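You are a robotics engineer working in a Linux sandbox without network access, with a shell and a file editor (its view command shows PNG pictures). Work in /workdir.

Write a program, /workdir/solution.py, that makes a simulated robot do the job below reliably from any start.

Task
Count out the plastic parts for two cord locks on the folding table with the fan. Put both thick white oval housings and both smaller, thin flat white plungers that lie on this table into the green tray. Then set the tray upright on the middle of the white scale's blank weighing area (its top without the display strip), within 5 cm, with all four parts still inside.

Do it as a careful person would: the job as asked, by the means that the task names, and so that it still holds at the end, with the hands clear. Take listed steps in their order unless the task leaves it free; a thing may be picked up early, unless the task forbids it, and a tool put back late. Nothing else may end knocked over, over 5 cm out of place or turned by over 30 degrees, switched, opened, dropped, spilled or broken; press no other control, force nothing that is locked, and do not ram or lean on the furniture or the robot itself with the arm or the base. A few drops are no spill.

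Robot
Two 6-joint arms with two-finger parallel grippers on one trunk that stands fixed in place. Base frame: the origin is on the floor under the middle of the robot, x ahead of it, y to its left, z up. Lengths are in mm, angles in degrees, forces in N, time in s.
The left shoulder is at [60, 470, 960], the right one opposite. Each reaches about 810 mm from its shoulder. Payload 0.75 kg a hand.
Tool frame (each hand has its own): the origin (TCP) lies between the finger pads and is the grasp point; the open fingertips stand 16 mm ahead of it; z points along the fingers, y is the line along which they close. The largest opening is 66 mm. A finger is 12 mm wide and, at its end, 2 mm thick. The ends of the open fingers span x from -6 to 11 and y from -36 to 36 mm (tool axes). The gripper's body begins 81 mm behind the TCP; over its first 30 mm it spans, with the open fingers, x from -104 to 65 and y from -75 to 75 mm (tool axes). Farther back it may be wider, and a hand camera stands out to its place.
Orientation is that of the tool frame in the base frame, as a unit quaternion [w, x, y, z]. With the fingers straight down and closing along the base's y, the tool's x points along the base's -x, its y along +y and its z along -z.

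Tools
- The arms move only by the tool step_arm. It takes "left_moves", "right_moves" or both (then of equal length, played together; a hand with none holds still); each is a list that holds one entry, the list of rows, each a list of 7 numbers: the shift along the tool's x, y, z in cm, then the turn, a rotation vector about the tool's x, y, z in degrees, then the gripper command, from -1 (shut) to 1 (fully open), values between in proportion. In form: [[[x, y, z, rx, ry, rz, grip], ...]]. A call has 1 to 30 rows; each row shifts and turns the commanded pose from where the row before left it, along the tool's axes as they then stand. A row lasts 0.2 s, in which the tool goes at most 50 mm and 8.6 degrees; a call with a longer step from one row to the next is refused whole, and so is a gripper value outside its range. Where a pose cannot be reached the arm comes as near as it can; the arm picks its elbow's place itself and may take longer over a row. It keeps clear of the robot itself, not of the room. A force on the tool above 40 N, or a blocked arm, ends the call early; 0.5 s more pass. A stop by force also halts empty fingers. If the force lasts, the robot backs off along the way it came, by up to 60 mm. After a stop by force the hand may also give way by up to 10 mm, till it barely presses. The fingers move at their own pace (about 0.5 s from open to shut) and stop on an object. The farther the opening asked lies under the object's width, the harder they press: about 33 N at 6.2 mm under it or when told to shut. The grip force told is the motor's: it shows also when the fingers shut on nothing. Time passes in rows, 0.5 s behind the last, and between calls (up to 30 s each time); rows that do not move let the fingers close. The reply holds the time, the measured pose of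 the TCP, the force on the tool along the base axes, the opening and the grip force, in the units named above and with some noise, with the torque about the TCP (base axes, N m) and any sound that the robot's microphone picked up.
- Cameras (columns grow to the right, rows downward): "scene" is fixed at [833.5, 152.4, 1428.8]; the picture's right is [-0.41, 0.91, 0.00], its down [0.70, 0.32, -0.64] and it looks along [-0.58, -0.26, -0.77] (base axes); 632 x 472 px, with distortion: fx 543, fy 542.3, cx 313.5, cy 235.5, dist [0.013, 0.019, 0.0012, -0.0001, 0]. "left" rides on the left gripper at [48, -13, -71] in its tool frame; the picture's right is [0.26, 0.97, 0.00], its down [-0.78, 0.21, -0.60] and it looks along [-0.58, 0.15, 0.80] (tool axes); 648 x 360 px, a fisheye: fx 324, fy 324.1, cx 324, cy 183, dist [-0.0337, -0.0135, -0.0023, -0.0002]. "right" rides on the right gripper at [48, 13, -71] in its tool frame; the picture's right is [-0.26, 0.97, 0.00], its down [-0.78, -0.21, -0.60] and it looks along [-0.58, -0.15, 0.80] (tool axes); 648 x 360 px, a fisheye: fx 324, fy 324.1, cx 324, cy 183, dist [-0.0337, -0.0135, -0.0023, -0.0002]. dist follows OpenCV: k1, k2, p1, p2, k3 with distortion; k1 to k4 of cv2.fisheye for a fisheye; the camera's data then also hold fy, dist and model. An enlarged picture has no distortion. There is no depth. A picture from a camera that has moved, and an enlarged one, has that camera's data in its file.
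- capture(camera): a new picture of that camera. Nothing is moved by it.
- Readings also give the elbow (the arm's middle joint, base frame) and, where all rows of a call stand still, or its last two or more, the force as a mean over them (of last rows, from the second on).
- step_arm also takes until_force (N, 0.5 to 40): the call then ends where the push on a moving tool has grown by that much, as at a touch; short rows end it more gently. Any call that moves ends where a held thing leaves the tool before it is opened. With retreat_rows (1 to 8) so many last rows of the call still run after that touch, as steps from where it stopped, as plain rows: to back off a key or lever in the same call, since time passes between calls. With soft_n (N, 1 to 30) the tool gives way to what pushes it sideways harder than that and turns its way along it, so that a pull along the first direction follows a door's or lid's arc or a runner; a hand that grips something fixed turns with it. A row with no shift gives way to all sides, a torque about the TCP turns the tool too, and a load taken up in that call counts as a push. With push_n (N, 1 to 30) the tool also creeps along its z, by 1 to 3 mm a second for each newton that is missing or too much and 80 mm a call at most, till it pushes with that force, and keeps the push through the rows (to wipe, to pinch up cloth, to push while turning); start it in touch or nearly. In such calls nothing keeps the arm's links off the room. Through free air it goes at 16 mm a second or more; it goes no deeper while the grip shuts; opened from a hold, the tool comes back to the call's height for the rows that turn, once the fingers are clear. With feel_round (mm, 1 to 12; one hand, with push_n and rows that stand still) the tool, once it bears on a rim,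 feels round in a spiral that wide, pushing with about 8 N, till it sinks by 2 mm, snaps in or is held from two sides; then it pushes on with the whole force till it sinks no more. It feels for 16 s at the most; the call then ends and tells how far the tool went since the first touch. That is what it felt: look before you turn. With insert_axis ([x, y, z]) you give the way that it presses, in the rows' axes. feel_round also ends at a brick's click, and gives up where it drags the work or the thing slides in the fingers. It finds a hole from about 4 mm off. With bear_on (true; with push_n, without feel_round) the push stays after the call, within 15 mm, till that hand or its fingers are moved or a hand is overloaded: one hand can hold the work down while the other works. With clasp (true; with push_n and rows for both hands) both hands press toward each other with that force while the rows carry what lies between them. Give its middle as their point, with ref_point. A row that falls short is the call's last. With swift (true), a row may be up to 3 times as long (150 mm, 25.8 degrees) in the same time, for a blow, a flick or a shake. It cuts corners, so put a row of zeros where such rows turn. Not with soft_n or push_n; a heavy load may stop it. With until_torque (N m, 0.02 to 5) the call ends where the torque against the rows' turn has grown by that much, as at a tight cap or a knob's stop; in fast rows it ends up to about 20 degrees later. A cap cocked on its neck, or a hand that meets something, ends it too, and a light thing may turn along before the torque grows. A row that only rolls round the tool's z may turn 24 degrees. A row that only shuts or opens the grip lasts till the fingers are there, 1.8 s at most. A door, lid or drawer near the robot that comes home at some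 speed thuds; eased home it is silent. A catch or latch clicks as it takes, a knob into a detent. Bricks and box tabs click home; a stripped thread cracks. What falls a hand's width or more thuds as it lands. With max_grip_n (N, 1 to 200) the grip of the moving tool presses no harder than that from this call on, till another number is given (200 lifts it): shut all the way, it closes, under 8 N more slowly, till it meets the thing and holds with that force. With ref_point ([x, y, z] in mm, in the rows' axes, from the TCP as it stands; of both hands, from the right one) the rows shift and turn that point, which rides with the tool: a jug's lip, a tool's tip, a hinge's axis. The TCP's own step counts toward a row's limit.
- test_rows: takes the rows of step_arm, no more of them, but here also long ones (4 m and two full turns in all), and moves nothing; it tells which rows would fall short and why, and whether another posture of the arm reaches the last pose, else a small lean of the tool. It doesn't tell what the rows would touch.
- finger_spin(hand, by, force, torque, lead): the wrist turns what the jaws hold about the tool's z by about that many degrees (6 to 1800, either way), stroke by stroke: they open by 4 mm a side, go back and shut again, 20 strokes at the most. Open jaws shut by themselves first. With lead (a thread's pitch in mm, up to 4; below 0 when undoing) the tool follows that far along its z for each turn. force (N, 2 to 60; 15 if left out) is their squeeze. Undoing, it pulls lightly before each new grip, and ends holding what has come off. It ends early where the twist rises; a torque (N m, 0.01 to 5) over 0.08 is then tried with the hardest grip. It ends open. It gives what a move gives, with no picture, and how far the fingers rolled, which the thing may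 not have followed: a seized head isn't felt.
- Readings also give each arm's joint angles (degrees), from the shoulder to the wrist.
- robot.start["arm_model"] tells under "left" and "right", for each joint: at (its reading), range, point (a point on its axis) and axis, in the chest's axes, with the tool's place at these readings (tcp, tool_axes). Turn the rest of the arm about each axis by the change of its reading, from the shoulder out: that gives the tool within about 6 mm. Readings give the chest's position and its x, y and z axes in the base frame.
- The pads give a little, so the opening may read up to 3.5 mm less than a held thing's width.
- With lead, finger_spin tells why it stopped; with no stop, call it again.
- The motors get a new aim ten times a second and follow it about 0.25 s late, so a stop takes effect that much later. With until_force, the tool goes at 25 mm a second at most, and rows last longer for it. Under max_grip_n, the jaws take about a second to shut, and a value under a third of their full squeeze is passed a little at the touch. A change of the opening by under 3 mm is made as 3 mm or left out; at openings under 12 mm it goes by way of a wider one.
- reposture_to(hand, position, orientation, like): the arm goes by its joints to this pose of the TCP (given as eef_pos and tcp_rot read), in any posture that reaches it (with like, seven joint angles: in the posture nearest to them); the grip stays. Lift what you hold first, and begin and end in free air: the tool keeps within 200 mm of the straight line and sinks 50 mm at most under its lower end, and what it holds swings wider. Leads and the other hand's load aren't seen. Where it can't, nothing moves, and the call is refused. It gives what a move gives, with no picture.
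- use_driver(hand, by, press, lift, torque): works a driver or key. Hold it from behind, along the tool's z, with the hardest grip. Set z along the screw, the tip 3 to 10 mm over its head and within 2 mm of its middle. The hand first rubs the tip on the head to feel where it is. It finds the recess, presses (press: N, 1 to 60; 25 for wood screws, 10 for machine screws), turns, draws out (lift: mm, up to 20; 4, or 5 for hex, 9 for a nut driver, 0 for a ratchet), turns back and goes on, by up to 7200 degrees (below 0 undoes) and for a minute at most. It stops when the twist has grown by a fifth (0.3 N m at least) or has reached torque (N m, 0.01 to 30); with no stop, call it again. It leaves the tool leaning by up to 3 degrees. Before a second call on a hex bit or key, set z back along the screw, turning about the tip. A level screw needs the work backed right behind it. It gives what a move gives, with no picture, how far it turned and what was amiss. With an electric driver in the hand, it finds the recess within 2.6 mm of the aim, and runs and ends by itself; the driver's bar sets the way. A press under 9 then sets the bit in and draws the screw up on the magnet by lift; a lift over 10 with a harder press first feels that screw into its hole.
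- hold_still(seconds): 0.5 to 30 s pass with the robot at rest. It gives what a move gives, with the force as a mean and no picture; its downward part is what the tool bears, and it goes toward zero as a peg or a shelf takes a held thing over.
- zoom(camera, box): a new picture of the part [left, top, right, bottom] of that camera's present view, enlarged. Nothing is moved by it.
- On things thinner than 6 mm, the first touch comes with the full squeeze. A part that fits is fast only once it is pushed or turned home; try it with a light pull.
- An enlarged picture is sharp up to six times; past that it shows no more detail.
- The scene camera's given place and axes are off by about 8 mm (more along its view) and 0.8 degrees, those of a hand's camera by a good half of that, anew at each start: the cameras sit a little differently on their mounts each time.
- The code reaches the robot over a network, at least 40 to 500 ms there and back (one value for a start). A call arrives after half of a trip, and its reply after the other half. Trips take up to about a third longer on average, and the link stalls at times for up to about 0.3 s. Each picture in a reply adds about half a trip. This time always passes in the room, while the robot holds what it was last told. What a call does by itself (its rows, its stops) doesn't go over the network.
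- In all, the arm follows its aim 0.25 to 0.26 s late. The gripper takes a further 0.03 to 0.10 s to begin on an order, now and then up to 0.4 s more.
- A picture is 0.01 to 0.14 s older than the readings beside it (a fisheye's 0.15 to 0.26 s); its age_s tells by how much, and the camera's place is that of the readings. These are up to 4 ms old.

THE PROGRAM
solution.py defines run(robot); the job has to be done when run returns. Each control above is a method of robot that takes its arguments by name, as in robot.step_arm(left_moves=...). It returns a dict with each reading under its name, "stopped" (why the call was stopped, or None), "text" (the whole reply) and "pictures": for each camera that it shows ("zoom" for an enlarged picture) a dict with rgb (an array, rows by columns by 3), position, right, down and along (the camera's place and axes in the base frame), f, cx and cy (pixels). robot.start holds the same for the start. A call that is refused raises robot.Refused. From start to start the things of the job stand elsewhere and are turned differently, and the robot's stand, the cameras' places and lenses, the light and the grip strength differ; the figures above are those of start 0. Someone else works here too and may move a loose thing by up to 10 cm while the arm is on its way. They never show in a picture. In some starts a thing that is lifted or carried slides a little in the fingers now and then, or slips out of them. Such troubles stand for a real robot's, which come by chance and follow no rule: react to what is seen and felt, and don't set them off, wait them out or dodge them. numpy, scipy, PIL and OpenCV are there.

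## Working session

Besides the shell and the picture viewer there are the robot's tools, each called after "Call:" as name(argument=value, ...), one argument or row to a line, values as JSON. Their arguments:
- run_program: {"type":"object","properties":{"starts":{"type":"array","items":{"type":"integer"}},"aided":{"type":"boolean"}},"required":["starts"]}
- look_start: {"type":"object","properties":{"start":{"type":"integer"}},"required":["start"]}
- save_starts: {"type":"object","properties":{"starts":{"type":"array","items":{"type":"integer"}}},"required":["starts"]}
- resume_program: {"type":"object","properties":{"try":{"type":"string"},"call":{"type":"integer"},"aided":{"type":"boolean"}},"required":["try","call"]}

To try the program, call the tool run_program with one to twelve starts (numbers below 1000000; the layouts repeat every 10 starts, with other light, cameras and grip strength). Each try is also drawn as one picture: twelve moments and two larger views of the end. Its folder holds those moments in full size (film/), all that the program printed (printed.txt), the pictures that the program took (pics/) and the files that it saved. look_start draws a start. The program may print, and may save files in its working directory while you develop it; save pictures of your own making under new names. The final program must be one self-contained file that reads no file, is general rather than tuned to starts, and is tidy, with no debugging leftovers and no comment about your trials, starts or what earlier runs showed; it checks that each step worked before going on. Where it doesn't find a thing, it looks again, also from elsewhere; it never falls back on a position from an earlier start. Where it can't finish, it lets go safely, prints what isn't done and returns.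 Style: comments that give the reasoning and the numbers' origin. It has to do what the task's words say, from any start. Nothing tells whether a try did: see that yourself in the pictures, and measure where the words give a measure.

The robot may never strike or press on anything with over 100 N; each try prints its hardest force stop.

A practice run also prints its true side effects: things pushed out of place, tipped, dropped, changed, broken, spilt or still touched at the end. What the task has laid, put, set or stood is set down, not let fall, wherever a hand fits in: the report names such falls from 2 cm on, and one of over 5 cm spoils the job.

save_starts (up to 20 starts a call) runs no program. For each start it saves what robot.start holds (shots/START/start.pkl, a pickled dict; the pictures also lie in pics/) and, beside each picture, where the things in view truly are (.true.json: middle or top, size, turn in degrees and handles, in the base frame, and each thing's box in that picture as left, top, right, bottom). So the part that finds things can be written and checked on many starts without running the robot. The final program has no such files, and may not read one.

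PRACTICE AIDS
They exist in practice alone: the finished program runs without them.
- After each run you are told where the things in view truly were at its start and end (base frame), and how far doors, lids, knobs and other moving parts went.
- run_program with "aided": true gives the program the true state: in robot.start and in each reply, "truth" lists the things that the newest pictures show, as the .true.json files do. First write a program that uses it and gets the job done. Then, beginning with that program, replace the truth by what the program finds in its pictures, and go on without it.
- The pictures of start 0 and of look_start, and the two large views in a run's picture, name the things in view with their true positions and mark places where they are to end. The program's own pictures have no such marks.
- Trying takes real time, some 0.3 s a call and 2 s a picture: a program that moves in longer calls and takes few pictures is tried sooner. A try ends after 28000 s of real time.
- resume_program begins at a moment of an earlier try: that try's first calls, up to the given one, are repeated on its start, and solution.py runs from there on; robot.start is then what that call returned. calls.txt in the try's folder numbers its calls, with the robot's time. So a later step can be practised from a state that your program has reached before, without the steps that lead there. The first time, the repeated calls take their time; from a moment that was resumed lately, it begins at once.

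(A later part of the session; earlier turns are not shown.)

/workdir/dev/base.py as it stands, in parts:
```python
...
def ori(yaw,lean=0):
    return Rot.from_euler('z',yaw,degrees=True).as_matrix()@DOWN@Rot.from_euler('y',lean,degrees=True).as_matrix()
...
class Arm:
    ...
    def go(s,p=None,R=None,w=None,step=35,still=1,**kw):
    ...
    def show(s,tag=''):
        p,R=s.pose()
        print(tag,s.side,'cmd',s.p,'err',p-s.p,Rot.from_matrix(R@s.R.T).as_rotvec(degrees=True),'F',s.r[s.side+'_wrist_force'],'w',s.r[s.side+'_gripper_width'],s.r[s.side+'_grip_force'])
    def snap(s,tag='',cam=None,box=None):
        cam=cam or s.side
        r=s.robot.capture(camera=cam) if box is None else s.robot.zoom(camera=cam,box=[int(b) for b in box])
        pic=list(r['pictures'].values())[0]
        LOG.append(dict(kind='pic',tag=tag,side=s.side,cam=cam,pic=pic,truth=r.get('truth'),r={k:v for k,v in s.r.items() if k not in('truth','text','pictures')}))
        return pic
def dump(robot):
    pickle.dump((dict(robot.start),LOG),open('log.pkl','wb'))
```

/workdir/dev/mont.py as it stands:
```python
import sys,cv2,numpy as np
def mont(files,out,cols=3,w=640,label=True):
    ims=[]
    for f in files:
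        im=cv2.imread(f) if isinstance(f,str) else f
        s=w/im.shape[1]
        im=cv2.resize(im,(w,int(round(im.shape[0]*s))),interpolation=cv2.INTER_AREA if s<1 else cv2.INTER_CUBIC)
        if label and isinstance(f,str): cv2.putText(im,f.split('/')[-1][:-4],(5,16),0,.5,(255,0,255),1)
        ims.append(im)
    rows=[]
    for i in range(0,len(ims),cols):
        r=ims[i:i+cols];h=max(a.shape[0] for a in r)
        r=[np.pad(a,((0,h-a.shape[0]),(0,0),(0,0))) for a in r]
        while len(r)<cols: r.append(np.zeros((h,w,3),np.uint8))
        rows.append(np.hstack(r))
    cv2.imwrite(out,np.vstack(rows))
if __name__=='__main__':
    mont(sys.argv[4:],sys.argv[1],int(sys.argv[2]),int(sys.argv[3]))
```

```bash
cd /workdir/dev; cat > geo.py <<'E'
import numpy as np, cv2, pickle, json
from scipy.spatial.transform import Rotation as Rot
from scipy.optimize import least_squares
np.set_printoptions(precision=1,suppress=True,linewidth=200)
def qmat(q): return Rot.from_quat([q[1],q[2],q[3],q[0]]).as_matrix()
class Cam:
    def __init__(s,pic):
        s.rgb=pic['rgb'];s.p=np.array(pic['position'],float)
        s.R=Rot.from_matrix(np.array([pic['right'],pic['down'],pic['along']]).T).as_matrix()
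        s.K=np.array([[pic['f'],0,pic['cx']],[0,pic.get('fy',pic['f']),pic['cy']],[0,0,1]]);s.model=pic.get('model');s.d=np.array(pic.get('dist',np.zeros(5)),float)
    def proj(s,P,p=None,R=None):
        p=s.p if p is None else p;R=s.R if R is None else R
        c=(np.atleast_2d(P)-p)@R
        if s.model=='fisheye':
            r=np.hypot(c[:,0],c[:,1])+1e-9;t=np.arctan2(r,c[:,2]);k=s.d
            td=t*(1+k[0]*t**2+k[1]*t**4+k[2]*t**6+k[3]*t**8);td=np.where(t>1.3,5,td)
            u=c[:,:2]*(td/r)[:,None]
        else:
            u=c[:,:2]/c[:,2:];r2=(u**2).sum(1);k=s.d;x,y=u.T;g=1+k[0]*r2+k[1]*r2**2+k[4]*r2**3
            u=np.c_[x*g+2*k[2]*x*y+k[3]*(r2+2*x*x),y*g+k[2]*(r2+2*y*y)+2*k[3]*x*y]
        return u*[s.K[0,0],s.K[1,1]]+s.K[:2,2]
    def rays(s,uv):
        uv=np.array(uv,float).reshape(-1,1,2)
        n=cv2.fisheye.undistortPoints(uv,s.K,s.d) if s.model=='fisheye' else cv2.undistortPoints(uv,s.K,s.d)
        d=np.c_[n.reshape(-1,2),np.ones(len(uv))];return d/np.linalg.norm(d,axis=1)[:,None]
def rrect(c,yaw,a,b,r,z,step=4):
    pts=[]
    for k,(sx,sy) in enumerate([(1,1),(-1,1),(-1,-1),(1,-1)]):
        for t in np.linspace(k*90,k*90+90,8): pts.append([sx*(a/2-r)+r*np.cos(np.radians(t)),sy*(b/2-r)+r*np.sin(np.radians(t))])
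    pts=np.array(pts+pts[:1]);L=np.r_[0,np.cumsum(np.linalg.norm(np.diff(pts,axis=0),axis=1))];t=np.arange(0,L[-1],step)
    q=np.c_[np.interp(t,L,pts[:,0]),np.interp(t,L,pts[:,1])];y=np.radians(yaw)
    return np.c_[q@np.array([[np.cos(y),np.sin(y)],[-np.sin(y),np.cos(y)]])+c[:2],np.full(len(q),z)]
def truth(s):
    th={}
    for k in (s%10,s%10+10):
      for c in ['scene','left','right']:
        for t in json.load(open(f'/workdir/shots/{k}/pics/000_{c}.true.json'))['things']:
            th[(t['name'],tuple(t.get('centre',t.get('top'))))]=t
    return list(th.values())
def curves(T):
    out=[]
    for t in T:
        n=t['name']
        if n=='green parts tray': out.append((n,rrect(t['centre'],t['yaw'],140,110,15,t['centre'][2]+17.3)))
        if n=='kitchen scale': out.append((n,rrect(t['centre'],t['yaw'],170,220,18,716.5)))
        if n=='folding table': out.append((n,rrect(t['centre'],t['yaw'],1060,550,1,700,10)))
        if n=='cord lock housing': out.append((n,rrect(t['centre'],t['yaw'],24,16,7,t['centre'][2]+.5,2)))
        if n=='cord lock plunger': out.append((n,rrect(t['centre'],t['yaw'],18,13,2,t['centre'][2]+.5,2)))
        if n=='kitchen scale tare button': out.append((n,rrect(t['centre'],0,18,18,9,719.5,2)))
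    return out
def draw(cam,cs,p=None,R=None,im=None,col=(255,0,255)):
    im=cam.rgb[:,:,::-1].copy() if im is None else im
    for n,c in cs:
        for u in cam.proj(c,p,R):
            if 0<=u[0]<im.shape[1]-1 and 0<=u[1]<im.shape[0]-1: im[int(round(u[1])),int(round(u[0]))]=col
    return im
def fitpose(cam,cs,x0=None):
    # dev only: align known outlines with the picture's edges
    rgb=cam.rgb.astype(np.float32);b=cv2.GaussianBlur(rgb,(0,0),0.8)
    dark=cv2.dilate((b.max(2)<25).astype(np.uint8),np.ones((1,1)))
    R_,G,B=b.transpose(2,0,1)
    white=(b.min(2)>0.68*b.max(2))&(b.max(2)>165)
    green=(G>R_*1.08)&(G>B*1.1)&(G>60)
    yel=(R_>=G*0.95)&(B<0.68*R_)&(R_>120)&(G>0.55*R_)
    def edge(m,o):
        m=m.astype(np.uint8);k=np.ones((3,3),np.uint8)
        e=(cv2.dilate(m,k)!=cv2.erode(m,k))&(cv2.dilate(o.astype(np.uint8),np.ones((7,7),np.uint8))>0)
        sd=cv2.distanceTransform(m,2,5)-cv2.distanceTransform(1-m,2,5);sd-=0.5*np.sign(sd)
        return cv2.GaussianBlur(sd,(0,0),.8)
    from scipy.ndimage import binary_fill_holes as fh, map_coordinates as mc
    sw=edge(fh(white),yel);sg=edge(fh(green),yel);st=edge(fh(cv2.morphologyEx((yel|green|white).astype(np.uint8),cv2.MORPH_CLOSE,np.ones((7,7)))),yel);sb=edge(b.max(2)>170,white)
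    maps={'green parts tray':sg,'kitchen scale':sw,'folding table':st,'cord lock housing':sw,'cord lock plunger':sw,'kitchen scale tare button':sb}
    H,W=sw.shape
    def pose(x): return cam.p+x[:3],Rot.from_rotvec(x[3:],degrees=True).as_matrix()@cam.R
    def res(x,sel=None):
        p,R=pose(x);o=[];ok=[]
        for n,c in cs:
            u=cam.proj(c,p,R);o.append(mc(maps[n],u.T[::-1],order=1,mode='nearest'))
            v=(u[:,0]>4)&(u[:,0]<W-5)&(u[:,1]>4)&(u[:,1]<H-5)
            if cam.model=='fisheye': v&=(np.hypot(u[:,0]-324,u[:,1]-183)<315)
            if hasattr(cam,'fm'): v&=mc(cam.fm,u.T[::-1],order=0,mode='nearest')==0
            ok.append(v)
        o=np.concatenate(o);ok=np.concatenate(ok)
        return (o,ok) if sel is None else np.r_[o[sel],x[:3]/30]
    best=None
    if x0 is None:
        c=[]
        for a in np.arange(-7,7.1,1):
            for b_ in np.arange(-7,7.1,1):
              for g in (-3,0,3):
                x=np.r_[0,0,0,a,b_,g];o,ok=res(x);c.append((np.minimum(abs(o[ok]),8).mean(),x))
        c.sort(key=lambda t:t[0]);starts=[t[1] for t in c[:3]]
    else: starts=[x0]
    for x in starts:
        for sc in (6,3,1.2,.6):
            o,ok=res(x);sel=ok&(abs(o)<5*sc)
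            x=least_squares(res,x,args=(sel,),loss='cauchy',f_scale=sc,x_scale=[3,3,3,1,1,1],diff_step=None,max_nfev=25).x
        o,ok=res(x);q=np.mean(abs(o[ok])<1.2)
        if best is None or q>best[0]: best=(q,x,ok.sum())
    return best+pose(best[1])
E
cat > an2.py <<'E'
from geo import *
from mont import mont
import sys
out={}
for s in (0,10,20):
    st,LOG=pickle.load(open(f'/workdir/runs/003_start{s}/log.pkl','rb'))
    cs=curves(truth(s));ims=[]
    fm={h:cv2.dilate((np.max([cv2.blur(e['pic']['rgb'],(3,3)).max(2) for e in LOG if e['kind']=='pic' and e['side']==h and e['tag']==''],0)<130).astype(np.uint8),np.ones((9,9))) for h in('left','right')}
    for e in LOG:
        if e['kind']!='pic' or e['tag']: continue
        cam=Cam(e['pic']);h=e['side'];cam.fm=fm[h]
        q,x,n,p,R=fitpose(cam,cs)
        tp=np.array(e['r'][h+'_eef_pos']);tR=qmat(e['r'][h+'_tcp_rot'])
        dR=R@cam.R.T
        tip=tp+tR[:,2]*16
        print(s,h,'q%.2f'%q,n,'dcam',x[:3],'rot',x[3:],'dtip',p+dR@(tip-cam.p)-tip,np.array(e['r'][h+'_joint angles']))
        out.setdefault((s,h),[]).append((q,p,R,cam.p,cam.R,e['r']))
        ims.append(draw(cam,cs,p,R,draw(cam,cs,col=(255,0,0))))
    mont(ims[0:12],f'/tmp/f{s}.png')
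pickle.dump(out,open('/tmp/poses.pkl','wb'))
E
time python3 an2.py > /tmp/o.txt; head -60 /tmp/o.txt
```

```text
0 left q0.68 479 dcam [  9.8   1.1 -14.8] rot [ 0.5 -1.7  2. ] dtip [ 11.8   3.5 -13.2] [56.9 18.6  0.  82.  -0.1 80.5 56.9]
0 left q0.65 452 dcam [  8.9  -0.2 -16.2] rot [ 0.3 -1.9  1.4] dtip [ 11.8   1.5 -14.5] [60.1 28.6  0.  79.4 -0.2 72.  40.7]
0 left q0.55 386 dcam [  8.4  -0.  -15.3] rot [ 0.4 -1.9  1.3] dtip [ 11.3   1.7 -13.6] [61.7 38.9  0.  75.2 -0.2 66.  41.9]
0 left q0.42 332 dcam [  8.8  -0.5 -13.1] rot [ 0.3 -1.4  0.9] dtip [ 11.    0.8 -11.9] [61.7 43.7  0.  75.8 -0.2 59.7 41.9]
0 left q0.59 336 dcam [  5.3   2.  -12.5] rot [ 0.5 -1.7  1.8] dtip [  6.9   4.1 -11. ] [61.9 43.7  0.  76.  -0.5 59.4 82.1]
0 left q0.54 206 dcam [ 6.3 -1.2  0.4] rot [0.9 0.8 1. ] dtip [ 5.1  1.  -0.3] [ 54.9  31.6   0.  103.5  -0.3  46.2  35.1]
0 left q0.70 328 dcam [  9.9  -0.7 -13.7] rot [ 0.5 -1.4  1. ] dtip [ 12.1   0.9 -12.5] [ 54.8  22.    0.  101.4  -0.3  58.1  35. ]
0 left q0.78 352 dcam [  6.1  -8.1 -12.3] rot [ 0.8 -1.3  1.4] dtip [  8.9  -6.  -11.9] [ 38.7  22.9   0.   97.    0.2  59.6 -21. ]
0 left q0.67 338 dcam [  2.1 -11.6  -9.7] rot [ 1.  -0.8  1.2] dtip [  4.4  -9.8 -10.4] [ 38.6  30.7   0.   98.5   0.2  50.3 -51.3]
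0 left q0.72 302 dcam [  3.5  -7.7 -13.8] rot [ 0.4 -1.8  1.7] dtip [  7.2  -6.1 -12.9] [50.3 41.1  0.  64.6 -0.2 73.6 -9.8]
0 left q0.60 321 dcam [  1.6  -5.4 -16.4] rot [ 0.6 -2.5  2.1] dtip [  6.2  -3.4 -15.5] [ 51.1  56.9   0.   36.1  -2.3 101.4  -9.2]
0 left q0.72 338 dcam [  3.6  -9.9 -11.1] rot [ 0.2 -1.3  1.5] dtip [  6.6  -8.5 -10.2] [ 49.4  34.2   0.   82.3   3.3  50.6 -12.6]
0 left q0.59 297 dcam [ -1.1  -8.9 -13.9] rot [ 0.  -0.8  2.4] dtip [  2.2  -9.  -14. ] [ 50.2  41.    0.   65.    0.1  73.4 -59.4]
0 left q0.56 305 dcam [  0.6   7.1 -13.2] rot [ 0.4 -1.8  1.6] dtip [  2.2   8.6 -11.9] [50.3 41.4  0.  64.2 -0.1 73.9 90.1]
0 left q0.66 448 dcam [  8.7  -0.3 -15.8] rot [ 0.4 -1.9  1.5] dtip [ 11.5   1.5 -14.1] [60.1 30.9  0.  78.2 -0.2 72.3 40.8]
0 right q0.61 469 dcam [ 7.5  0.1 -1.2] rot [0.4 1.8 0.6] dtip [ 4.9  1.2 -2.9] [54.8 11.3  0.  90.3 -0.5 78.  54.7]
0 right q0.69 406 dcam [ 5.5 -1.8 -0.3] rot [0.3 1.8 0.4] dtip [ 2.7 -1.  -1.9] [58.5 23.6  0.  87.7 -0.7 68.6 39.1]
0 right q0.58 318 dcam [ 3.5 -0.9 -2.4] rot [0.  1.  0.2] dtip [ 2.  -0.7 -3.3] [60.4 34.2  0.  84.3 -0.8 61.5 40.8]
0 right q0.55 259 dcam [ 4.4 -0.7 -2.5] rot [ 0.   0.7 -0.1] dtip [ 3.3 -0.7 -3.2] [60.4 39.1  0.  85.1 -0.8 54.8 40.8]
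0 right q0.60 190 dcam [ 6.5 -1.1  0.6] rot [-0.9  1.4  0.2] dtip [ 4.5 -2.2 -0. ] [60.3 39.4  0.  85.2 -0.9 54.8 80.4]
0 right q0.62 154 dcam [ 3.2  0.5 -0.4] rot [-1.1  0.1 -0.3] dtip [ 3.  -1.4 -0.5] [ 52.7  28.4   0.  110.1  -1.   42.8  33.7]
0 right q0.77 242 dcam [ 5.9 -3.3 -0.2] rot [0.5 1.7 0.1] dtip [ 3.3 -2.5 -1.6] [ 52.6  18.5   0.  108.   -1.   55.1  32.9]
0 right q0.52 296 dcam [ 2.  -3.3 -0.4] rot [1.2 1.7 0.1] dtip [-0.6 -1.5 -0.7] [ 35.4  19.9   0.  101.8  -0.3  57.7 -24.4]
0 right q0.51 339 dcam [ 0.8 -5.6  0.2] rot [ 1.2  1.8 -0.6] dtip [-1.4 -4.   0.8] [ 35.3  27.7   0.  104.1  -0.6  46.9 -54.3]
0 right q0.51 400 dcam [ 3.1 -0.9 -0.1] rot [0.7 1.9 0.6] dtip [-0.1  0.6 -0.8] [ 48.   36.1   0.   74.2  -0.5  69.3 -12. ]
0 right q0.46 253 dcam [ 0.5 -1.6  1. ] rot [0.4 1.5 1.4] dtip [-2.4 -0.5  0.5] [ 49.1  48.5   0.   52.5  -3.1  93.4 -10.5]
0 right q0.52 384 dcam [ 2.8  0.9 -0.4] rot [0.2 1.2 0.7] dtip [ 0.8  1.7 -1.1] [ 47.1  30.    0.   89.7   3.5  47.3 -15. ]
0 right q0.50 415 dcam [ 1.4  0.4 -0.7] rot [0.3 1.9 0.9] dtip [-2.3  0.7 -0.4] [ 48.   36.3   0.   73.8  -0.5  69.4 -61.3]
0 right q0.57 178 dcam [-0.2  3.8  0.5] rot [-1.5  0.4  1.5] dtip [0.3 2.3 1.5] [48.2 36.5  0.  73.4 -0.7 69.6 88.2]
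0 right q0.66 391 dcam [ 6.1 -3.7  0.2] rot [0.5 1.8 0.4] dtip [ 3.3 -2.6 -1.3] [58.3 25.8  0.  86.8 -0.9 68.6 38.8]
10 left q0.79 482 dcam [ 3.2  1.5 -1. ] rot [-0.  -1.3  1.7] dtip [4.7 2.9 0. ] [56.8 16.3  0.  82.1 -0.1 80.6 56.9]
10 left q0.60 453 dcam [ 1.5 -0.7 -1.1] rot [ 0.4 -1.4  1.6] dtip [3.7 1.4 0.1] [60.2 28.4  0.  79.4 -0.2 72.  40.6]
10 left q0.50 377 dcam [ 1.9 -2.  -0.4] rot [ 0.8 -1.1  1.5] dtip [3.6 0.5 0.5] [61.8 39.   0.  75.2 -0.2 65.9 41.8]
10 left q0.42 323 dcam [ 0.2 -0.5 -0.6] rot [ 0.3 -1.2  0.5] dtip [2.  0.5 0.4] [61.8 43.8  0.  75.7 -0.2 59.6 41.8]
10 left q0.58 349 dcam [-1.2 -0.1  1.5] rot [ 0.1 -1.2  1.5] dtip [-0.1  1.2  2.5] [61.8 43.9  0.  76.1 -0.3 59.4 81.7]
10 left q0.60 273 dcam [1.4 0.5 1. ] rot [ 0.1 -0.8  0.9] dtip [2.7 1.5 1.7] [ 55.2  31.6   0.  103.8  -0.2  45.8  35.5]
10 left q0.73 329 dcam [ 2.6 -0.1  0.4] rot [ 0.4 -1.   1. ] dtip [4.1 1.4 1.2] [ 55.   22.    0.  102.   -0.2  57.5  35.1]
10 left q0.85 359 dcam [ 0.5 -1.7  0.3] rot [ 0.7 -1.   1.3] dtip [2.9 0.3 0.6] [ 38.7  22.8   0.   96.9   0.   59.6 -21.2]
10 left q0.74 391 dcam [ 1.5 -3.   3.1] rot [ 1.  -0.6  1. ] dtip [ 3.2 -1.2  2.4] [ 38.7  30.5   0.   99.    0.2  49.5 -51.4]
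10 left q0.79 334 dcam [ 0.1 -2.2 -0.2] rot [ 0.6 -1.2  1.7] dtip [ 3.  -0.2  0.3] [ 50.3  41.    0.   65.1  -0.1  73.7 -10. ]
10 left q0.61 349 dcam [ 0.4 -0.8 -0.9] rot [ 0.7 -1.7  1.8] dtip [ 3.8  1.1 -0.3] [ 51.1  56.3   0.   37.5  -2.2 100.6  -9. ]
10 left q0.56 359 dcam [ 0.6 -0.1 -0.2] rot [ 0.2 -0.6  1.1] dtip [2.4 1.  0.1] [ 49.6  34.    0.   82.8   3.3  50.  -12.2]
10 left q0.73 305 dcam [-0.4 -2.7 -0.2] rot [ 0.7 -1.   2.1] dtip [ 2.9 -1.8 -0.8] [ 50.3  41.2   0.   64.9  -0.1  73.4 -59.4]
10 left q0.44 312 dcam [-0.9  0.9  0.3] rot [ 0.5 -1.1  1. ] dtip [0.1 2.2 1.2] [50.3 41.4  0.  64.4  0.  73.7 90. ]
10 left q0.62 450 dcam [ 1.5 -0.8 -1.1] rot [ 0.4 -1.4  1.5] dtip [3.6 1.2 0.1] [60.2 30.8  0.  78.7 -0.3 71.8 40.5]
10 right q0.40 461 dcam [-0.1 -0.9 -7.4] rot [0.9 0.8 1.4] dtip [-1.   1.5 -8.3] [54.7 12.   0.  89.3 -0.3 78.5 54.6]
10 right q0.56 391 dcam [ 8.3  0.6 -3.7] rot [0.2 2.6 1.1] dtip [ 4.3  1.9 -5.8] [58.3 23.9  0.  87.3 -0.6 69.  39. ]
10 right q0.61 328 dcam [ 9.  -1.  -4.8] rot [0.6 2.5 1.3] dtip [ 5.1  0.9 -6.9] [60.  34.1  0.  84.5 -0.6 61.6 40.3]
10 right q0.52 265 dcam [ 9.6 -2.6 -3.4] rot [0.8 2.5 1.6] dtip [ 5.7 -0.1 -5.5] [60.  39.2  0.  85.  -0.6 55.2 40.3]
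10 right q0.52 201 dcam [13.  -1.2 -1.9] rot [-0.2  2.9  0.6] dtip [ 8.9 -1.1 -3.8] [60.  39.6  0.  85.1 -0.7 55.  80.2]
10 right q0.48 178 dcam [ 3.3 -1.1 -7.1] rot [0.8 0.1 0.3] dtip [ 3.1  0.4 -7.2] [ 52.3  28.4   0.  110.   -0.6  42.8  32.8]
10 right q0.45 265 dcam [ 2.2 -1.  -6.8] rot [0.8 0.9 0.7] dtip [ 0.8  0.8 -7.5] [ 52.2  18.1   0.  108.2  -0.6  55.2  32.7]
10 right q0.41 277 dcam [ 1.8  1.  -8.2] rot [1.4 2.1 1.2] dtip [-2.1  3.7 -8.6] [ 35.2  20.    0.  101.5  -0.3  58.  -24.4]
10 right q0.51 267 dcam [ 1.  -0.1 -1.3] rot [0.  2.8 0.1] dtip [-3.3 -0.  -1.8] [ 35.2  27.9   0.  103.8  -0.2  47.4 -54.5]
10 right q0.35 386 dcam [ 0.2  0.5 -6.9] rot [1.1 2.  1.2] dtip [-3.6  2.9 -7.4] [ 48.   36.2   0.   73.9  -0.5  69.6 -12.1]
10 right q0.39 249 dcam [ 0.2 -0.3 -3.7] rot [0.8 2.3 1.8] dtip [-4.2  1.7 -4.3] [ 49.1  48.9   0.   51.8  -3.   93.9 -10.8]
10 right q0.33 382 dcam [ 1.9  4.3 -6.5] rot [0.4 1.4 1.4] dtip [-1.2  5.8 -7.2] [ 47.1  30.    0.   89.6   3.6  47.6 -15.3]
10 right q0.45 423 dcam [3.5 2.7 0.1] rot [-0.7  2.5  1.4] dtip [-1.5  1.5 -0.3] [ 48.1  36.5   0.   73.4  -0.3  69.8 -61.3]
10 right q0.58 172 dcam [-0.2 -0.3 -4.5] rot [-0.3  0.1  2.1] dtip [ 1.1  0.3 -4.3] [48.2 36.6  0.  73.2 -0.5 70.  88.1]
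10 right q0.51 342 dcam [10.9  0.2 -1.7] rot [0.2 3.3 1.1] dtip [ 5.9  1.4 -4.3] [58.3 26.3  0.  86.2 -0.5 68.8 38.8]
real	1m13.408s
user	1m13.372s
sys	0m0.176s
```

View /tmp/f10.png

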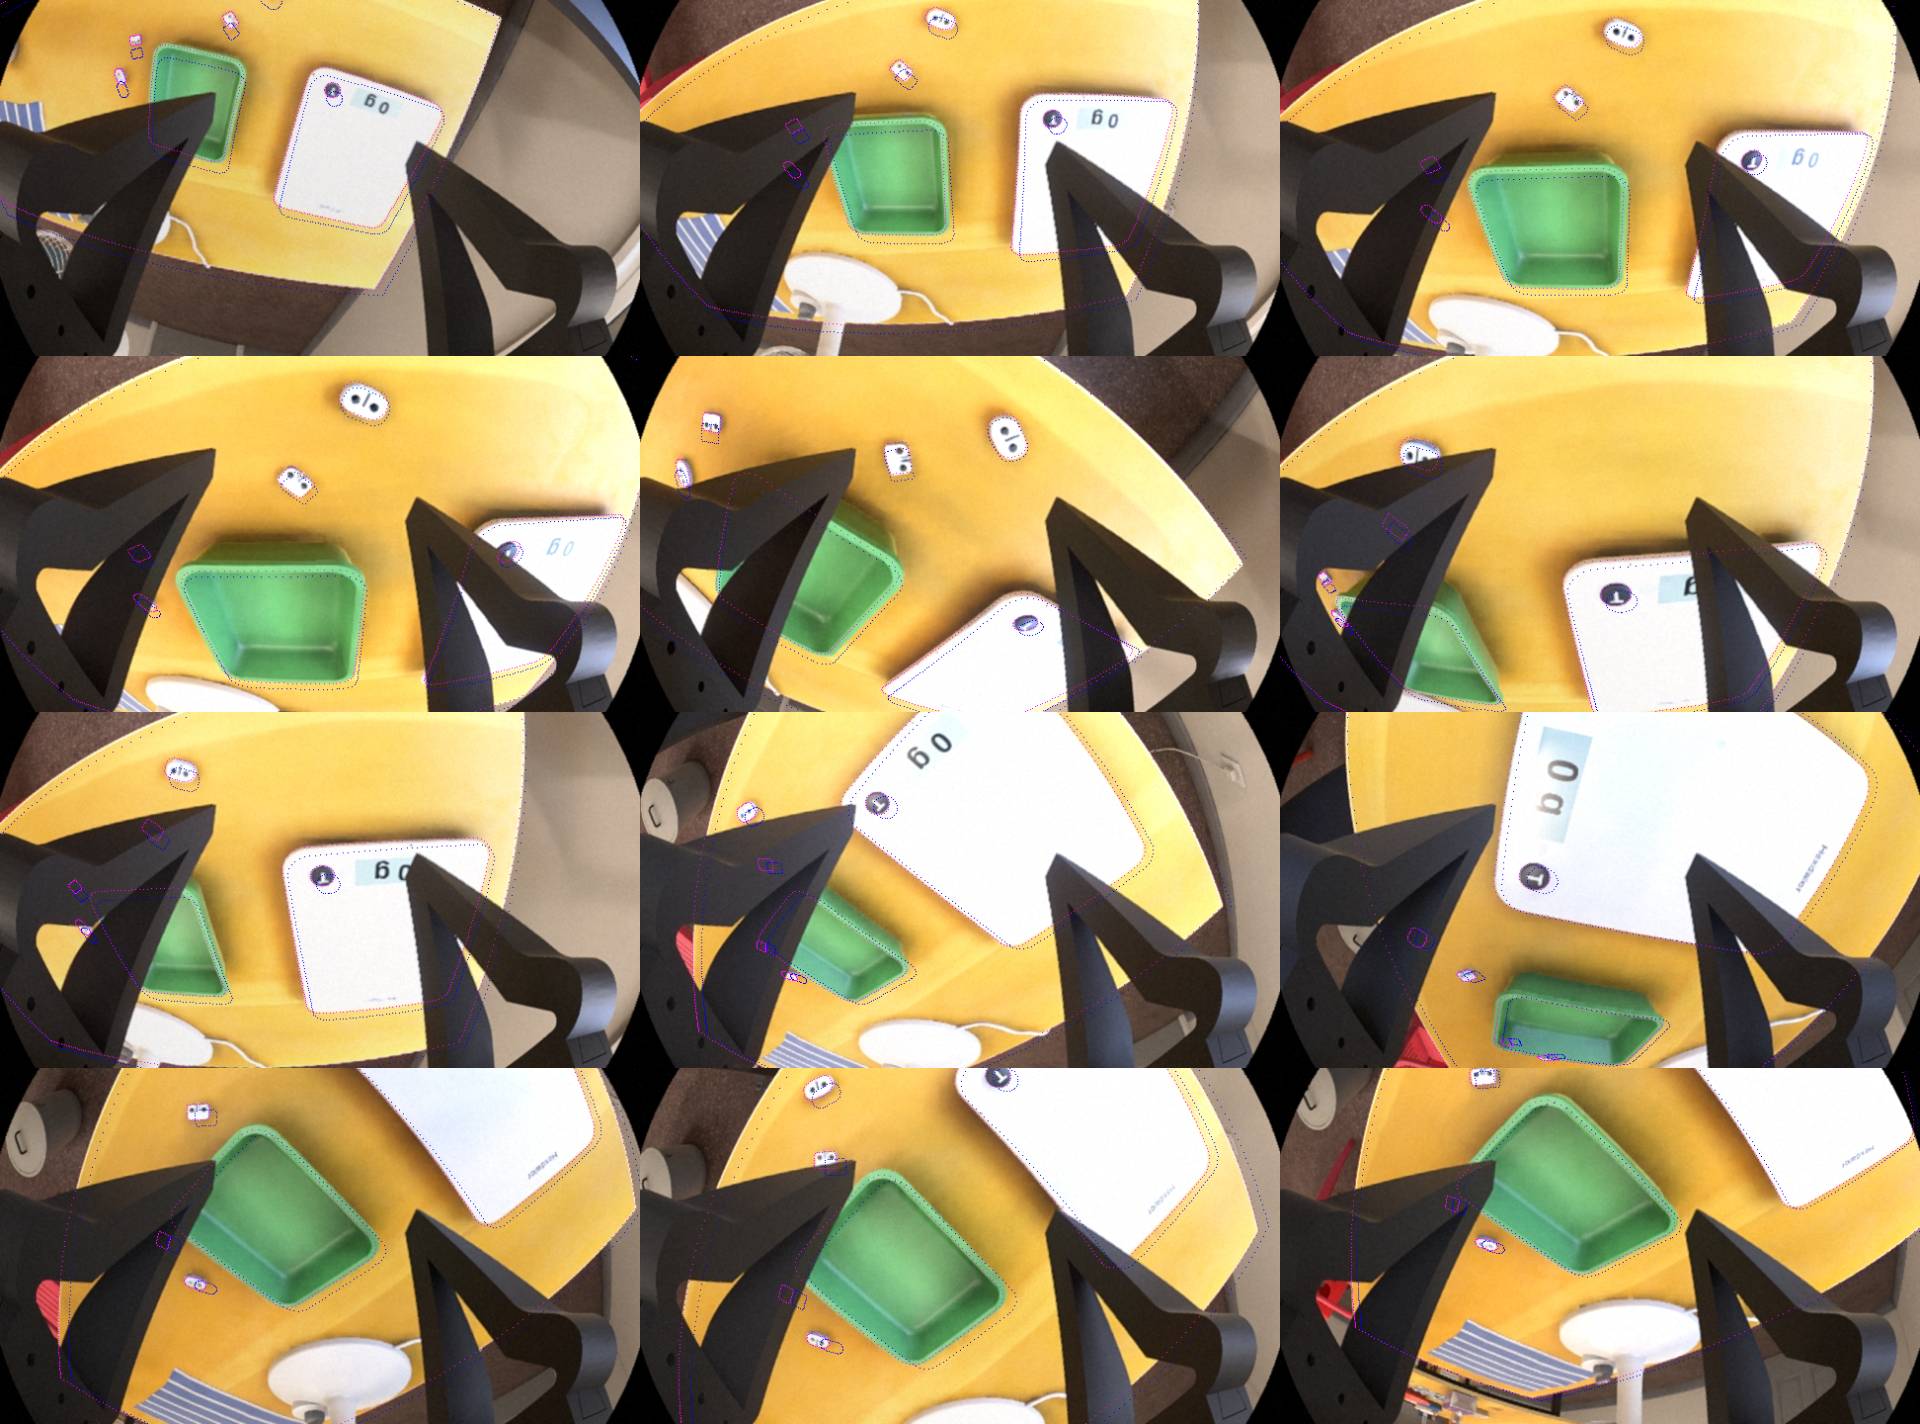

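```bash
cd /workdir; cat >> dev/base.py <<'E'
import builtins
_f=open('out.txt','w')
def print(*a): builtins.print(*a,file=_f,flush=True)
E
cat > dev/e3.py <<'E'
def run(robot):
    L,Rr=Arm(robot,'left'),Arm(robot,'right')
    try:
      for a,xy,yaw in((Rr,(380,-260),0),(L,(300,-20),-40)):
        a.go([*xy,800],ori(yaw),w=66);a.snap('open');a.snap('open',box=[170,40,480,210])
        a.go([*xy,750],w=30);a.snap('30',box=[220,40,430,210])
        for z in range(730,690,-2):
            a.go([*xy,z]);a.show()
            if a.pose()[0][2]>z+18: break
        a.snap('touch')
        for z in range(z,740,4):
            a.go([*xy,z]);a.show('up')
        a.go([*xy,770]);a.go([*xy,725]);a.show('ref')
        t=a.r['time_s'];a.go(still=8,push_n=3);a.show('push %.1f'%(a.r['time_s']-t));print([l for l in a.r['text'].split('\n') if not l.startswith(('left_','right_','chest'))])
        a.go();a.show('still')
        a.go(a.p+[0,0,60]);a.show('up');a.go(a.p-[0,0,30]);a.show('down')
        t=a.r['time_s'];a.go(a.p-[0,0,45],step=2,still=0,until_force=5);a.show('uf %.1f'%(a.r['time_s']-t));print([l for l in a.r['text'].split('\n') if not l.startswith(('left_','right_','chest'))])
        a.go();a.show('still')
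        a.go(a.p+[0,0,60]);a.show('up');a.go(a.p-[0,0,30]);a.show('down')
        a.go(a.p+[0,0,250]);a.show()
    finally: dump(robot)
E
cat dev/base.py dev/e3.py > solution.py
```

```text
(no output)
```

Call:
run_program(
  starts=[5],
  aided=true,
)

```text
start 5: the program ran to its end; ended at 108 s after 89 calls; force stops 1, the hardest at 40 N; side effects: none; picture: runs/004_start5/film.png
truly, at the start (base frame, mm): cord lock housing middle [301.0, 93.0, 704.0], turned 81.0 degrees; pass tray top [464.0, -31.0, 704.0], turned 86.0 degrees; cord lock plunger middle [358.0, -184.0, 702.0], turned -86.0 degrees; cord lock housing middle [453.0, -153.0, 704.0], turned -128.0 degrees; cord lock plunger middle [387.0, -53.0, 702.0], turned 59.0 degrees; green parts tray middle [464.0, -31.0, 717.0], turned 86.0 degrees; kitchen scale pan top [488.0, 190.0, 718.0], turned -90.0 degrees; beaker of tea middle [400.0, -450.0, 753.0], turned -90.0 degrees; desk fan vanes middle [696.0, -206.0, 965.0], turned to -0.0 degrees (shut 0.0, open 180.0); desk fan middle [689.0, -165.0, 899.0], turned 10.0 degrees; kitchen scale tare button middle [384.0, 135.0, 719.0], slid to -0.0 (shut 0.0, open 2.0); desk fan speed dial middle [701.0, -234.0, 747.0], turned to 0.0 degrees (shut 0.0, open 120.0); folding table middle [549.0, -201.0, 350.0], turned -84.0 degrees; kitchen scale middle [470.0, 190.0, 709.0], turned -90.0 degrees; spray bottle middle [410.0, -600.0, 835.0], turned -84.0 degrees; dish cloth middle [671.0, -491.0, 701.0], its own corners [[505.0, -344.0, 701.0], [524.0, -646.0, 702.0], [827.0, -633.0, 701.0], [809.0, -331.0, 703.0]], 100% lying open
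truly, at the end (base frame, mm): cord lock housing middle [301.0, 93.0, 704.0], turned 81.0 degrees; pass tray top [464.0, -31.0, 704.0], turned 86.0 degrees; cord lock plunger middle [359.0, -184.0, 702.0], turned -86.0 degrees; cord lock housing middle [453.0, -153.0, 704.0], turned -128.0 degrees; cord lock plunger middle [387.0, -53.0, 702.0], turned 59.0 degrees; green parts tray middle [464.0, -31.0, 717.0], turned 86.0 degrees; kitchen scale pan top [488.0, 190.0, 718.0], turned -90.0 degrees; spray bottle trigger middle [406.0, -564.0, 925.0], turned to -0.0 degrees (shut 0.0, open 20.0); desk fan vanes middle [696.0, -206.0, 965.0], turned to 0.0 degrees (shut 0.0, open 180.0); beaker of tea middle [400.0, -450.0, 753.0], turned -90.0 degrees; kitchen scale tare button middle [384.0, 135.0, 719.0], slid to -0.0 (shut 0.0, open 2.0); desk fan middle [689.0, -165.0, 899.0], turned 10.0 degrees; spray bottle middle [410.0, -600.0, 835.0], turned -84.0 degrees; kitchen scale middle [470.0, 190.0, 709.0], turned -90.0 degrees; desk fan speed dial middle [701.0, -234.0, 747.0], turned to 0.0 degrees (shut 0.0, open 120.0); folding table middle [549.0, -201.0, 350.0], turned -84.0 degrees
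truly, parts that move: desk fan vanes turns from 0 (shut) to 180 (open) degrees: -0 at the start, -0 to -0 on the way, 0 at the end; kitchen scale tare button slides from 0 (shut) to 2 (open) mm: -0 at the start, -0 to -0 on the way, -0 at the end; desk fan speed dial turns from 0 (shut) to 120 (open) degrees: 0 at the start, 0 to 0 on the way, 0 at the end; spray bottle trigger turns from 0 (shut) to 20 (open) degrees: -0 at the start, -0 to -0 on the way, -0 at the end
```

```bash
cd /workdir/runs/004_start5; cat out.txt; python3 /workdir/dev/mont.py /tmp/m.png 4 480 pics/*zoom.png
```

```text
 right cmd [ 380. -260.  730.] err [3.3 2.6 6.7] [ 0.6 -0.6  0.1] F [-0.5, -0.6, 5.7] w 30.0 0.0
 right cmd [ 380. -260.  728.] err [3.1 2.8 6.5] [ 0.6 -0.6  0.1] F [-1.0, -1.1, 4.8] w 30.0 0.1
 right cmd [ 380. -260.  726.] err [2.8 2.5 5.9] [ 0.6 -0.6  0.1] F [-0.8, -0.3, 6.2] w 30.0 0.1
 right cmd [ 380. -260.  724.] err [1.7 2.  5.1] [ 0.5 -0.3  0.2] F [-5.1, -2.9, 6.5] w 30.0 0.2
 right cmd [ 380. -260.  722.] err [1.6 1.9 5.4] [ 0.3 -0.3  0.2] F [-5.3, -2.7, 5.3] w 30.0 0.0
 right cmd [ 380. -260.  720.] err [2.5 1.5 5.4] [ 0.3 -0.5 -0.1] F [-4.9, -3.0, 6.3] w 30.0 0.0
 right cmd [ 380. -260.  718.] err [1.6 0.7 5. ] [ 0.2 -0.3 -0.2] F [-6.4, -4.9, 6.1] w 30.0 0.1
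 right cmd [ 380. -260.  716.] err [2.4 1.1 5.8] [ 0.3 -0.5 -0.2] F [-4.4, -3.6, 6.9] w 30.0 0.1
 right cmd [ 380. -260.  714.] err [1.7 0.6 5.1] [ 0.3 -0.3 -0.2] F [-6.8, -4.3, 6.9] w 30.0 0.0
 right cmd [ 380. -260.  712.] err [1.5 0.7 4. ] [ 0.2 -0.3 -0.2] F [-6.1, -4.0, 7.1] w 30.0 0.0
 right cmd [ 380. -260.  710.] err [1.3 0.5 5.1] [ 0.2 -0.3 -0.2] F [-8.7, -6.4, 9.6] w 30.0 0.1
 right cmd [ 380. -260.  708.] err [1.7 0.8 7.1] [ 0.2 -0.5 -0.3] F [-4.7, -4.8, 11.1] w 30.3 0.6
 right cmd [ 380. -260.  706.] err [2.1 1.2 9.1] [ 0.3 -0.5 -0.5] F [-7.3, -5.8, 16.5] w 30.3 1.5
 right cmd [ 380. -260.  704.] err [ 2.2  1.3 11.1] [ 0.3 -0.5 -0.6] F [-10.0, -7.2, 21.3] w 30.3 1.6
 right cmd [ 380. -260.  702.] err [ 2.4  1.5 13. ] [ 0.3 -0.5 -0.7] F [-12.2, -8.0, 25.9] w 30.7 2.6
 right cmd [ 380. -260.  700.] err [ 3.   1.8 14.8] [ 0.3 -0.7 -0.9] F [-12.0, -8.0, 30.6] w 31.1 2.9
 right cmd [ 380. -260.  698.] err [ 3.2  1.9 16.8] [ 0.5 -0.7 -0.9] F [-13.5, -9.1, 33.9] w 31.1 2.6
STOP stopped in row 2 (right hand): the force on the tool passed its limit at 40 N (the readings are from after the stop); the commanded pose is now the measured one
 right cmd [ 380. -260.  696.] err [ 3.3  1.8 19.2] [ 0.3 -0.7 -1. ] F [-2.3, -0.5, 4.0] w 30.3 1.3
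up right cmd [ 380. -260.  696.] err [ 3.3  1.8 19.3] [ 0.3 -0.7 -1. ] F [-0.4, -0.5, 2.7] w 30.3 0.0
up right cmd [ 380. -260.  700.] err [ 3.1  1.7 15.3] [ 0.3 -0.6 -0.9] F [2.9, 2.2, -3.7] w 30.0 0.1
up right cmd [ 380. -260.  704.] err [ 1.4  0.5 11.5] [ 0.1 -0.1 -0.9] F [6.2, 4.3, -8.8] w 30.0 0.0
up right cmd [ 380. -260.  708.] err [ 1.3  0.5 10.4] [ 0.  -0.1 -0.9] F [8.7, 5.9, -11.5] w 30.0 0.0
up right cmd [ 380. -260.  712.] err [0.9 0.2 9.6] [-0.1  0.1 -0.9] F [8.3, 5.4, -10.9] w 30.0 0.0
up right cmd [ 380. -260.  716.] err [ 1.1  0.3 10.3] [ 0.   0.  -0.9] F [8.5, 6.6, -10.4] w 30.0 0.1
up right cmd [ 380. -260.  720.] err [ 1.2  0.4 10.2] [ 0.   0.  -0.9] F [8.1, 5.1, -10.5] w 30.0 0.0
up right cmd [ 380. -260.  724.] err [1.3 0.7 9.9] [ 0.   0.  -0.9] F [9.1, 6.3, -10.0] w 30.0 0.1
up right cmd [ 380. -260.  728.] err [ 1.2  0.4 10.1] [ 0.   0.  -0.9] F [9.3, 6.5, -11.0] w 30.0 0.1
up right cmd [ 380. -260.  732.] err [ 1.2  0.7 10.3] [ 0.   0.  -0.9] F [9.9, 5.1, -10.7] w 30.0 0.2
up right cmd [ 380. -260.  736.] err [ 0.9  0.6 10.4] [ 0.1 -0.1 -0.9] F [9.6, 7.4, -9.9] w 30.0 0.0
ref right cmd [ 380. -260.  725.] err [ 4.5  3.  24.5] [ 0.8 -1.  -0.9] F [-4.2, -3.6, 5.9] w 30.0 0.1
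push 2.6 right cmd [ 380. -260.  725.] err [ 3.5  2.2 12.1] [ 0.6 -1.  -0.9] F [-6.9, -5.0, 6.4] w 30.0 0.1
['time_s: 42.8', "right joints allow a turn about the tool's z of: [140.0, -210.0]", 'stops so far: 1, the hardest at 40 N']
still right cmd [ 380. -260.  725.] err [ 3.7  2.4 12.1] [ 0.7 -1.  -0.9] F [-6.2, -3.9, 6.6] w 30.0 0.1
up right cmd [ 380. -260.  785.] err [-0.6  0.3 -2.4] [-0.1  0.2 -0.9] F [6.6, 2.3, -9.0] w 30.0 0.0
down right cmd [ 380. -260.  755.] err [ 5.6  4.1 13.4] [ 1.  -1.4 -0.9] F [1.8, 0.6, 6.6] w 30.0 0.0
STOP stopped in row 15 (right hand): the force on the tool changed by as much as was asked; the commanded pose now lies on the row's line, as far along as the tool got
uf 3.7 right cmd [ 380. -260.  710.] err [ 4.1  2.9 31.2] [ 0.8 -1.1 -1. ] F [4.7, 2.3, -3.9] w 30.0 0.1
['time_s: 50.1', "right joints allow a turn about the tool's z of: [140.0, -210.0]", 'stops so far: 1, the hardest at 40 N', "stopped in row 15 (right hand): the force on the tool changed by as much as was asked; the commanded pose now lies on the row's line, as far along as the tool got"]
still right cmd [ 380. -260.  710.] err [ 2.6  1.4 31. ] [ 0.3 -0.7 -1. ] F [-0.6, -0.7, -2.8] w 30.0 0.1
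up right cmd [ 380. -260.  770.] err [-1.6 -1.1 22.7] [-0.2  0.2 -1. ] F [2.5, 0.8, -8.7] w 30.0 0.2
down right cmd [ 380. -260.  740.] err [ 5.2  3.4 39.2] [ 0.8 -1.5 -1. ] F [1.0, -0.8, 5.7] w 30.0 0.1
 right cmd [ 380. -260.  990.] err [-2.1 -0.2 21.5] [-0.5  0.3 -1. ] F [-0.3, 2.2, -9.2] w 30.0 0.2
 left cmd [300. -20. 730.] err [ 1.4 -0.4  7.6] [-0.  -0.1  0.1] F [-4.9, 11.8, 6.9] w 30.0 0.0
 left cmd [300. -20. 728.] err [ 1.8 -1.3  8.2] [-0.2 -0.3  0.1] F [-2.4, 7.3, 5.1] w 30.0 0.1
 left cmd [300. -20. 726.] err [ 1.5 -0.6  7.3] [-0.1 -0.2  0.1] F [-4.3, 9.6, 5.3] w 30.0 0.0
 left cmd [300. -20. 724.] err [ 1.  -0.2  6.4] [-0.  -0.1  0.1] F [-5.7, 10.3, 5.5] w 30.0 0.0
 left cmd [300. -20. 722.] err [0.7 0.7 5.6] [ 0.2 -0.1  0.1] F [-9.1, 19.9, 6.2] w 30.0 0.1
 left cmd [300. -20. 720.] err [1.1 0.  6.3] [ 0.1 -0.   0.1] F [-6.2, 12.9, 6.4] w 30.0 0.1
 left cmd [300. -20. 718.] err [ 1.1 -0.4  7.7] [ 0.1 -0.1  0. ] F [-4.5, 9.2, 5.8] w 30.0 0.0
 left cmd [300. -20. 716.] err [ 1.1 -0.3  7.5] [ 0.1 -0.1  0. ] F [-4.7, 10.9, 5.7] w 30.0 0.1
 left cmd [300. -20. 714.] err [0.6 0.3 6.1] [ 0.1 -0.   0. ] F [-7.2, 14.8, 5.4] w 30.0 0.0
 left cmd [300. -20. 712.] err [0.4 0.3 7.3] [ 0.2 -0.2  0. ] F [-8.8, 19.4, 8.7] w 30.0 0.0
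 left cmd [300. -20. 710.] err [ 0.5 -0.1  9.2] [ 0.1 -0.1  0. ] F [-8.5, 18.8, 10.1] w 30.0 0.0
 left cmd [300. -20. 708.] err [ 1.1 -0.9 11.4] [-0.2 -0.2 -0.1] F [-5.4, 13.5, 10.8] w 30.0 0.0
 left cmd [300. -20. 706.] err [ 1.2 -1.3 13.4] [-0.2 -0.2 -0.1] F [-10.2, 21.6, 13.1] w 30.0 0.1
 left cmd [300. -20. 704.] err [ 1.5 -2.3 15.2] [-0.4 -0.4 -0.1] F [-7.7, 15.7, 13.8] w 29.6 0.1
 left cmd [300. -20. 702.] err [ 1.7 -2.8 17.1] [-0.5 -0.4 -0.2] F [-9.6, 20.4, 16.9] w 29.6 0.0
 left cmd [300. -20. 700.] err [ 2.2 -3.7 19.1] [-0.7 -0.5 -0.3] F [-9.9, 22.9, 19.2] w 29.6 0.1
up left cmd [300. -20. 700.] err [ 2.3 -4.2 19.1] [-0.7 -0.5 -0.3] F [-7.5, 16.3, 18.7] w 29.6 0.0
up left cmd [300. -20. 704.] err [ 2.6 -4.1 15. ] [-0.7 -0.6 -0.3] F [-2.5, 4.6, 13.7] w 29.6 0.1
up left cmd [300. -20. 708.] err [ 2.6 -4.1 11.1] [-0.7 -0.6 -0.3] F [1.0, 0.0, 8.2] w 29.6 0.0
up left cmd [300. -20. 712.] err [ 2.7 -3.9  7.1] [-0.7 -0.6 -0.3] F [4.1, -8.3, 4.0] w 30.0 0.0
up left cmd [300. -20. 716.] err [ 2.2 -3.2  3.3] [-0.5 -0.4  0. ] F [3.0, -6.6, 1.5] w 30.0 0.6
up left cmd [300. -20. 720.] err [ 1.8 -2.3 -0.7] [-0.2 -0.3  0. ] F [8.8, -19.3, -2.1] w 30.0 0.3
up left cmd [300. -20. 724.] err [ 1.   0.2 -4.7] [ 0.2 -0.1  0. ] F [10.9, -23.3, -5.5] w 30.0 0.8
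up left cmd [300. -20. 728.] err [-0.1  2.4 -8.6] [0.9 0.3 0. ] F [8.0, -15.1, -6.4] w 30.0 0.1
up left cmd [300. -20. 732.] err [ -0.5   3.4 -12.4] [1.1 0.3 0. ] F [9.9, -21.3, -8.5] w 30.0 0.1
up left cmd [300. -20. 736.] err [ -1.2   4.4 -15.8] [1.4 0.5 0. ] F [9.5, -20.7, -10.7] w 30.0 0.0
ref left cmd [300. -20. 725.] err [0.2 0.7 5.8] [ 0.2 -0.2  0. ] F [-6.4, 15.0, 6.2] w 30.0 0.0
push 2.5 left cmd [300. -20. 725.] err [ 0.1  0.  -5.9] [-0.1 -0.2 -0.1] F [-8.9, 16.1, 9.0] w 30.0 0.1
['time_s: 96.1', "left joints allow a turn about the tool's z of: [200.0, -150.0]", 'stops so far: 1, the hardest at 40 N']
still left cmd [300. -20. 725.] err [ 0.1 -0.2 -5.9] [-0.1 -0.2 -0.1] F [-6.3, 14.3, 8.1] w 30.0 0.1
up left cmd [300. -20. 785.] err [ -1.4   4.3 -29.9] [1.6 0.5 0. ] F [8.0, -14.6, -9.1] w 30.0 0.1
down left cmd [300. -20. 755.] err [ 1.2 -2.  -7.1] [-0.4 -0.4 -0.1] F [-0.6, 1.7, 4.7] w 30.0 0.1
STOP stopped in row 5 (left hand): the force on the tool changed by as much as was asked; the commanded pose now lies on the row's line, as far along as the tool got
uf 1.8 left cmd [300. -20. 710.] err [ 0.9 -2.3 30.9] [-0.4 -0.5 -0.1] F [8.4, -15.0, -1.7] w 30.0 0.1
['time_s: 101.6', "left joints allow a turn about the tool's z of: [200.0, -150.0]", 'stops so far: 1, the hardest at 40 N', "stopped in row 5 (left hand): the force on the tool changed by as much as was asked; the commanded pose now lies on the row's line, as far along as the tool got"]
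still left cmd [300. -20. 710.] err [ 0.8 -2.1 30.7] [-0.4 -0.5 -0.1] F [7.6, -15.4, -1.9] w 30.0 0.1
up left cmd [300. -20. 770.] err [-1.9  5.  15.2] [1.4 0.4 0. ] F [-2.1, 4.6, -8.7] w 30.0 0.0
down left cmd [300. -20. 740.] err [ 1.7 -2.8 41.2] [-0.7 -0.6  0. ] F [-7.3, 15.1, 4.8] w 30.0 0.0
 left cmd [300. -20. 990.] err [ 0.4  3.7 37.9] [-0.9 -0.7  0.2] F [-13.9, 26.8, -11.4] w 30.0 0.1
```

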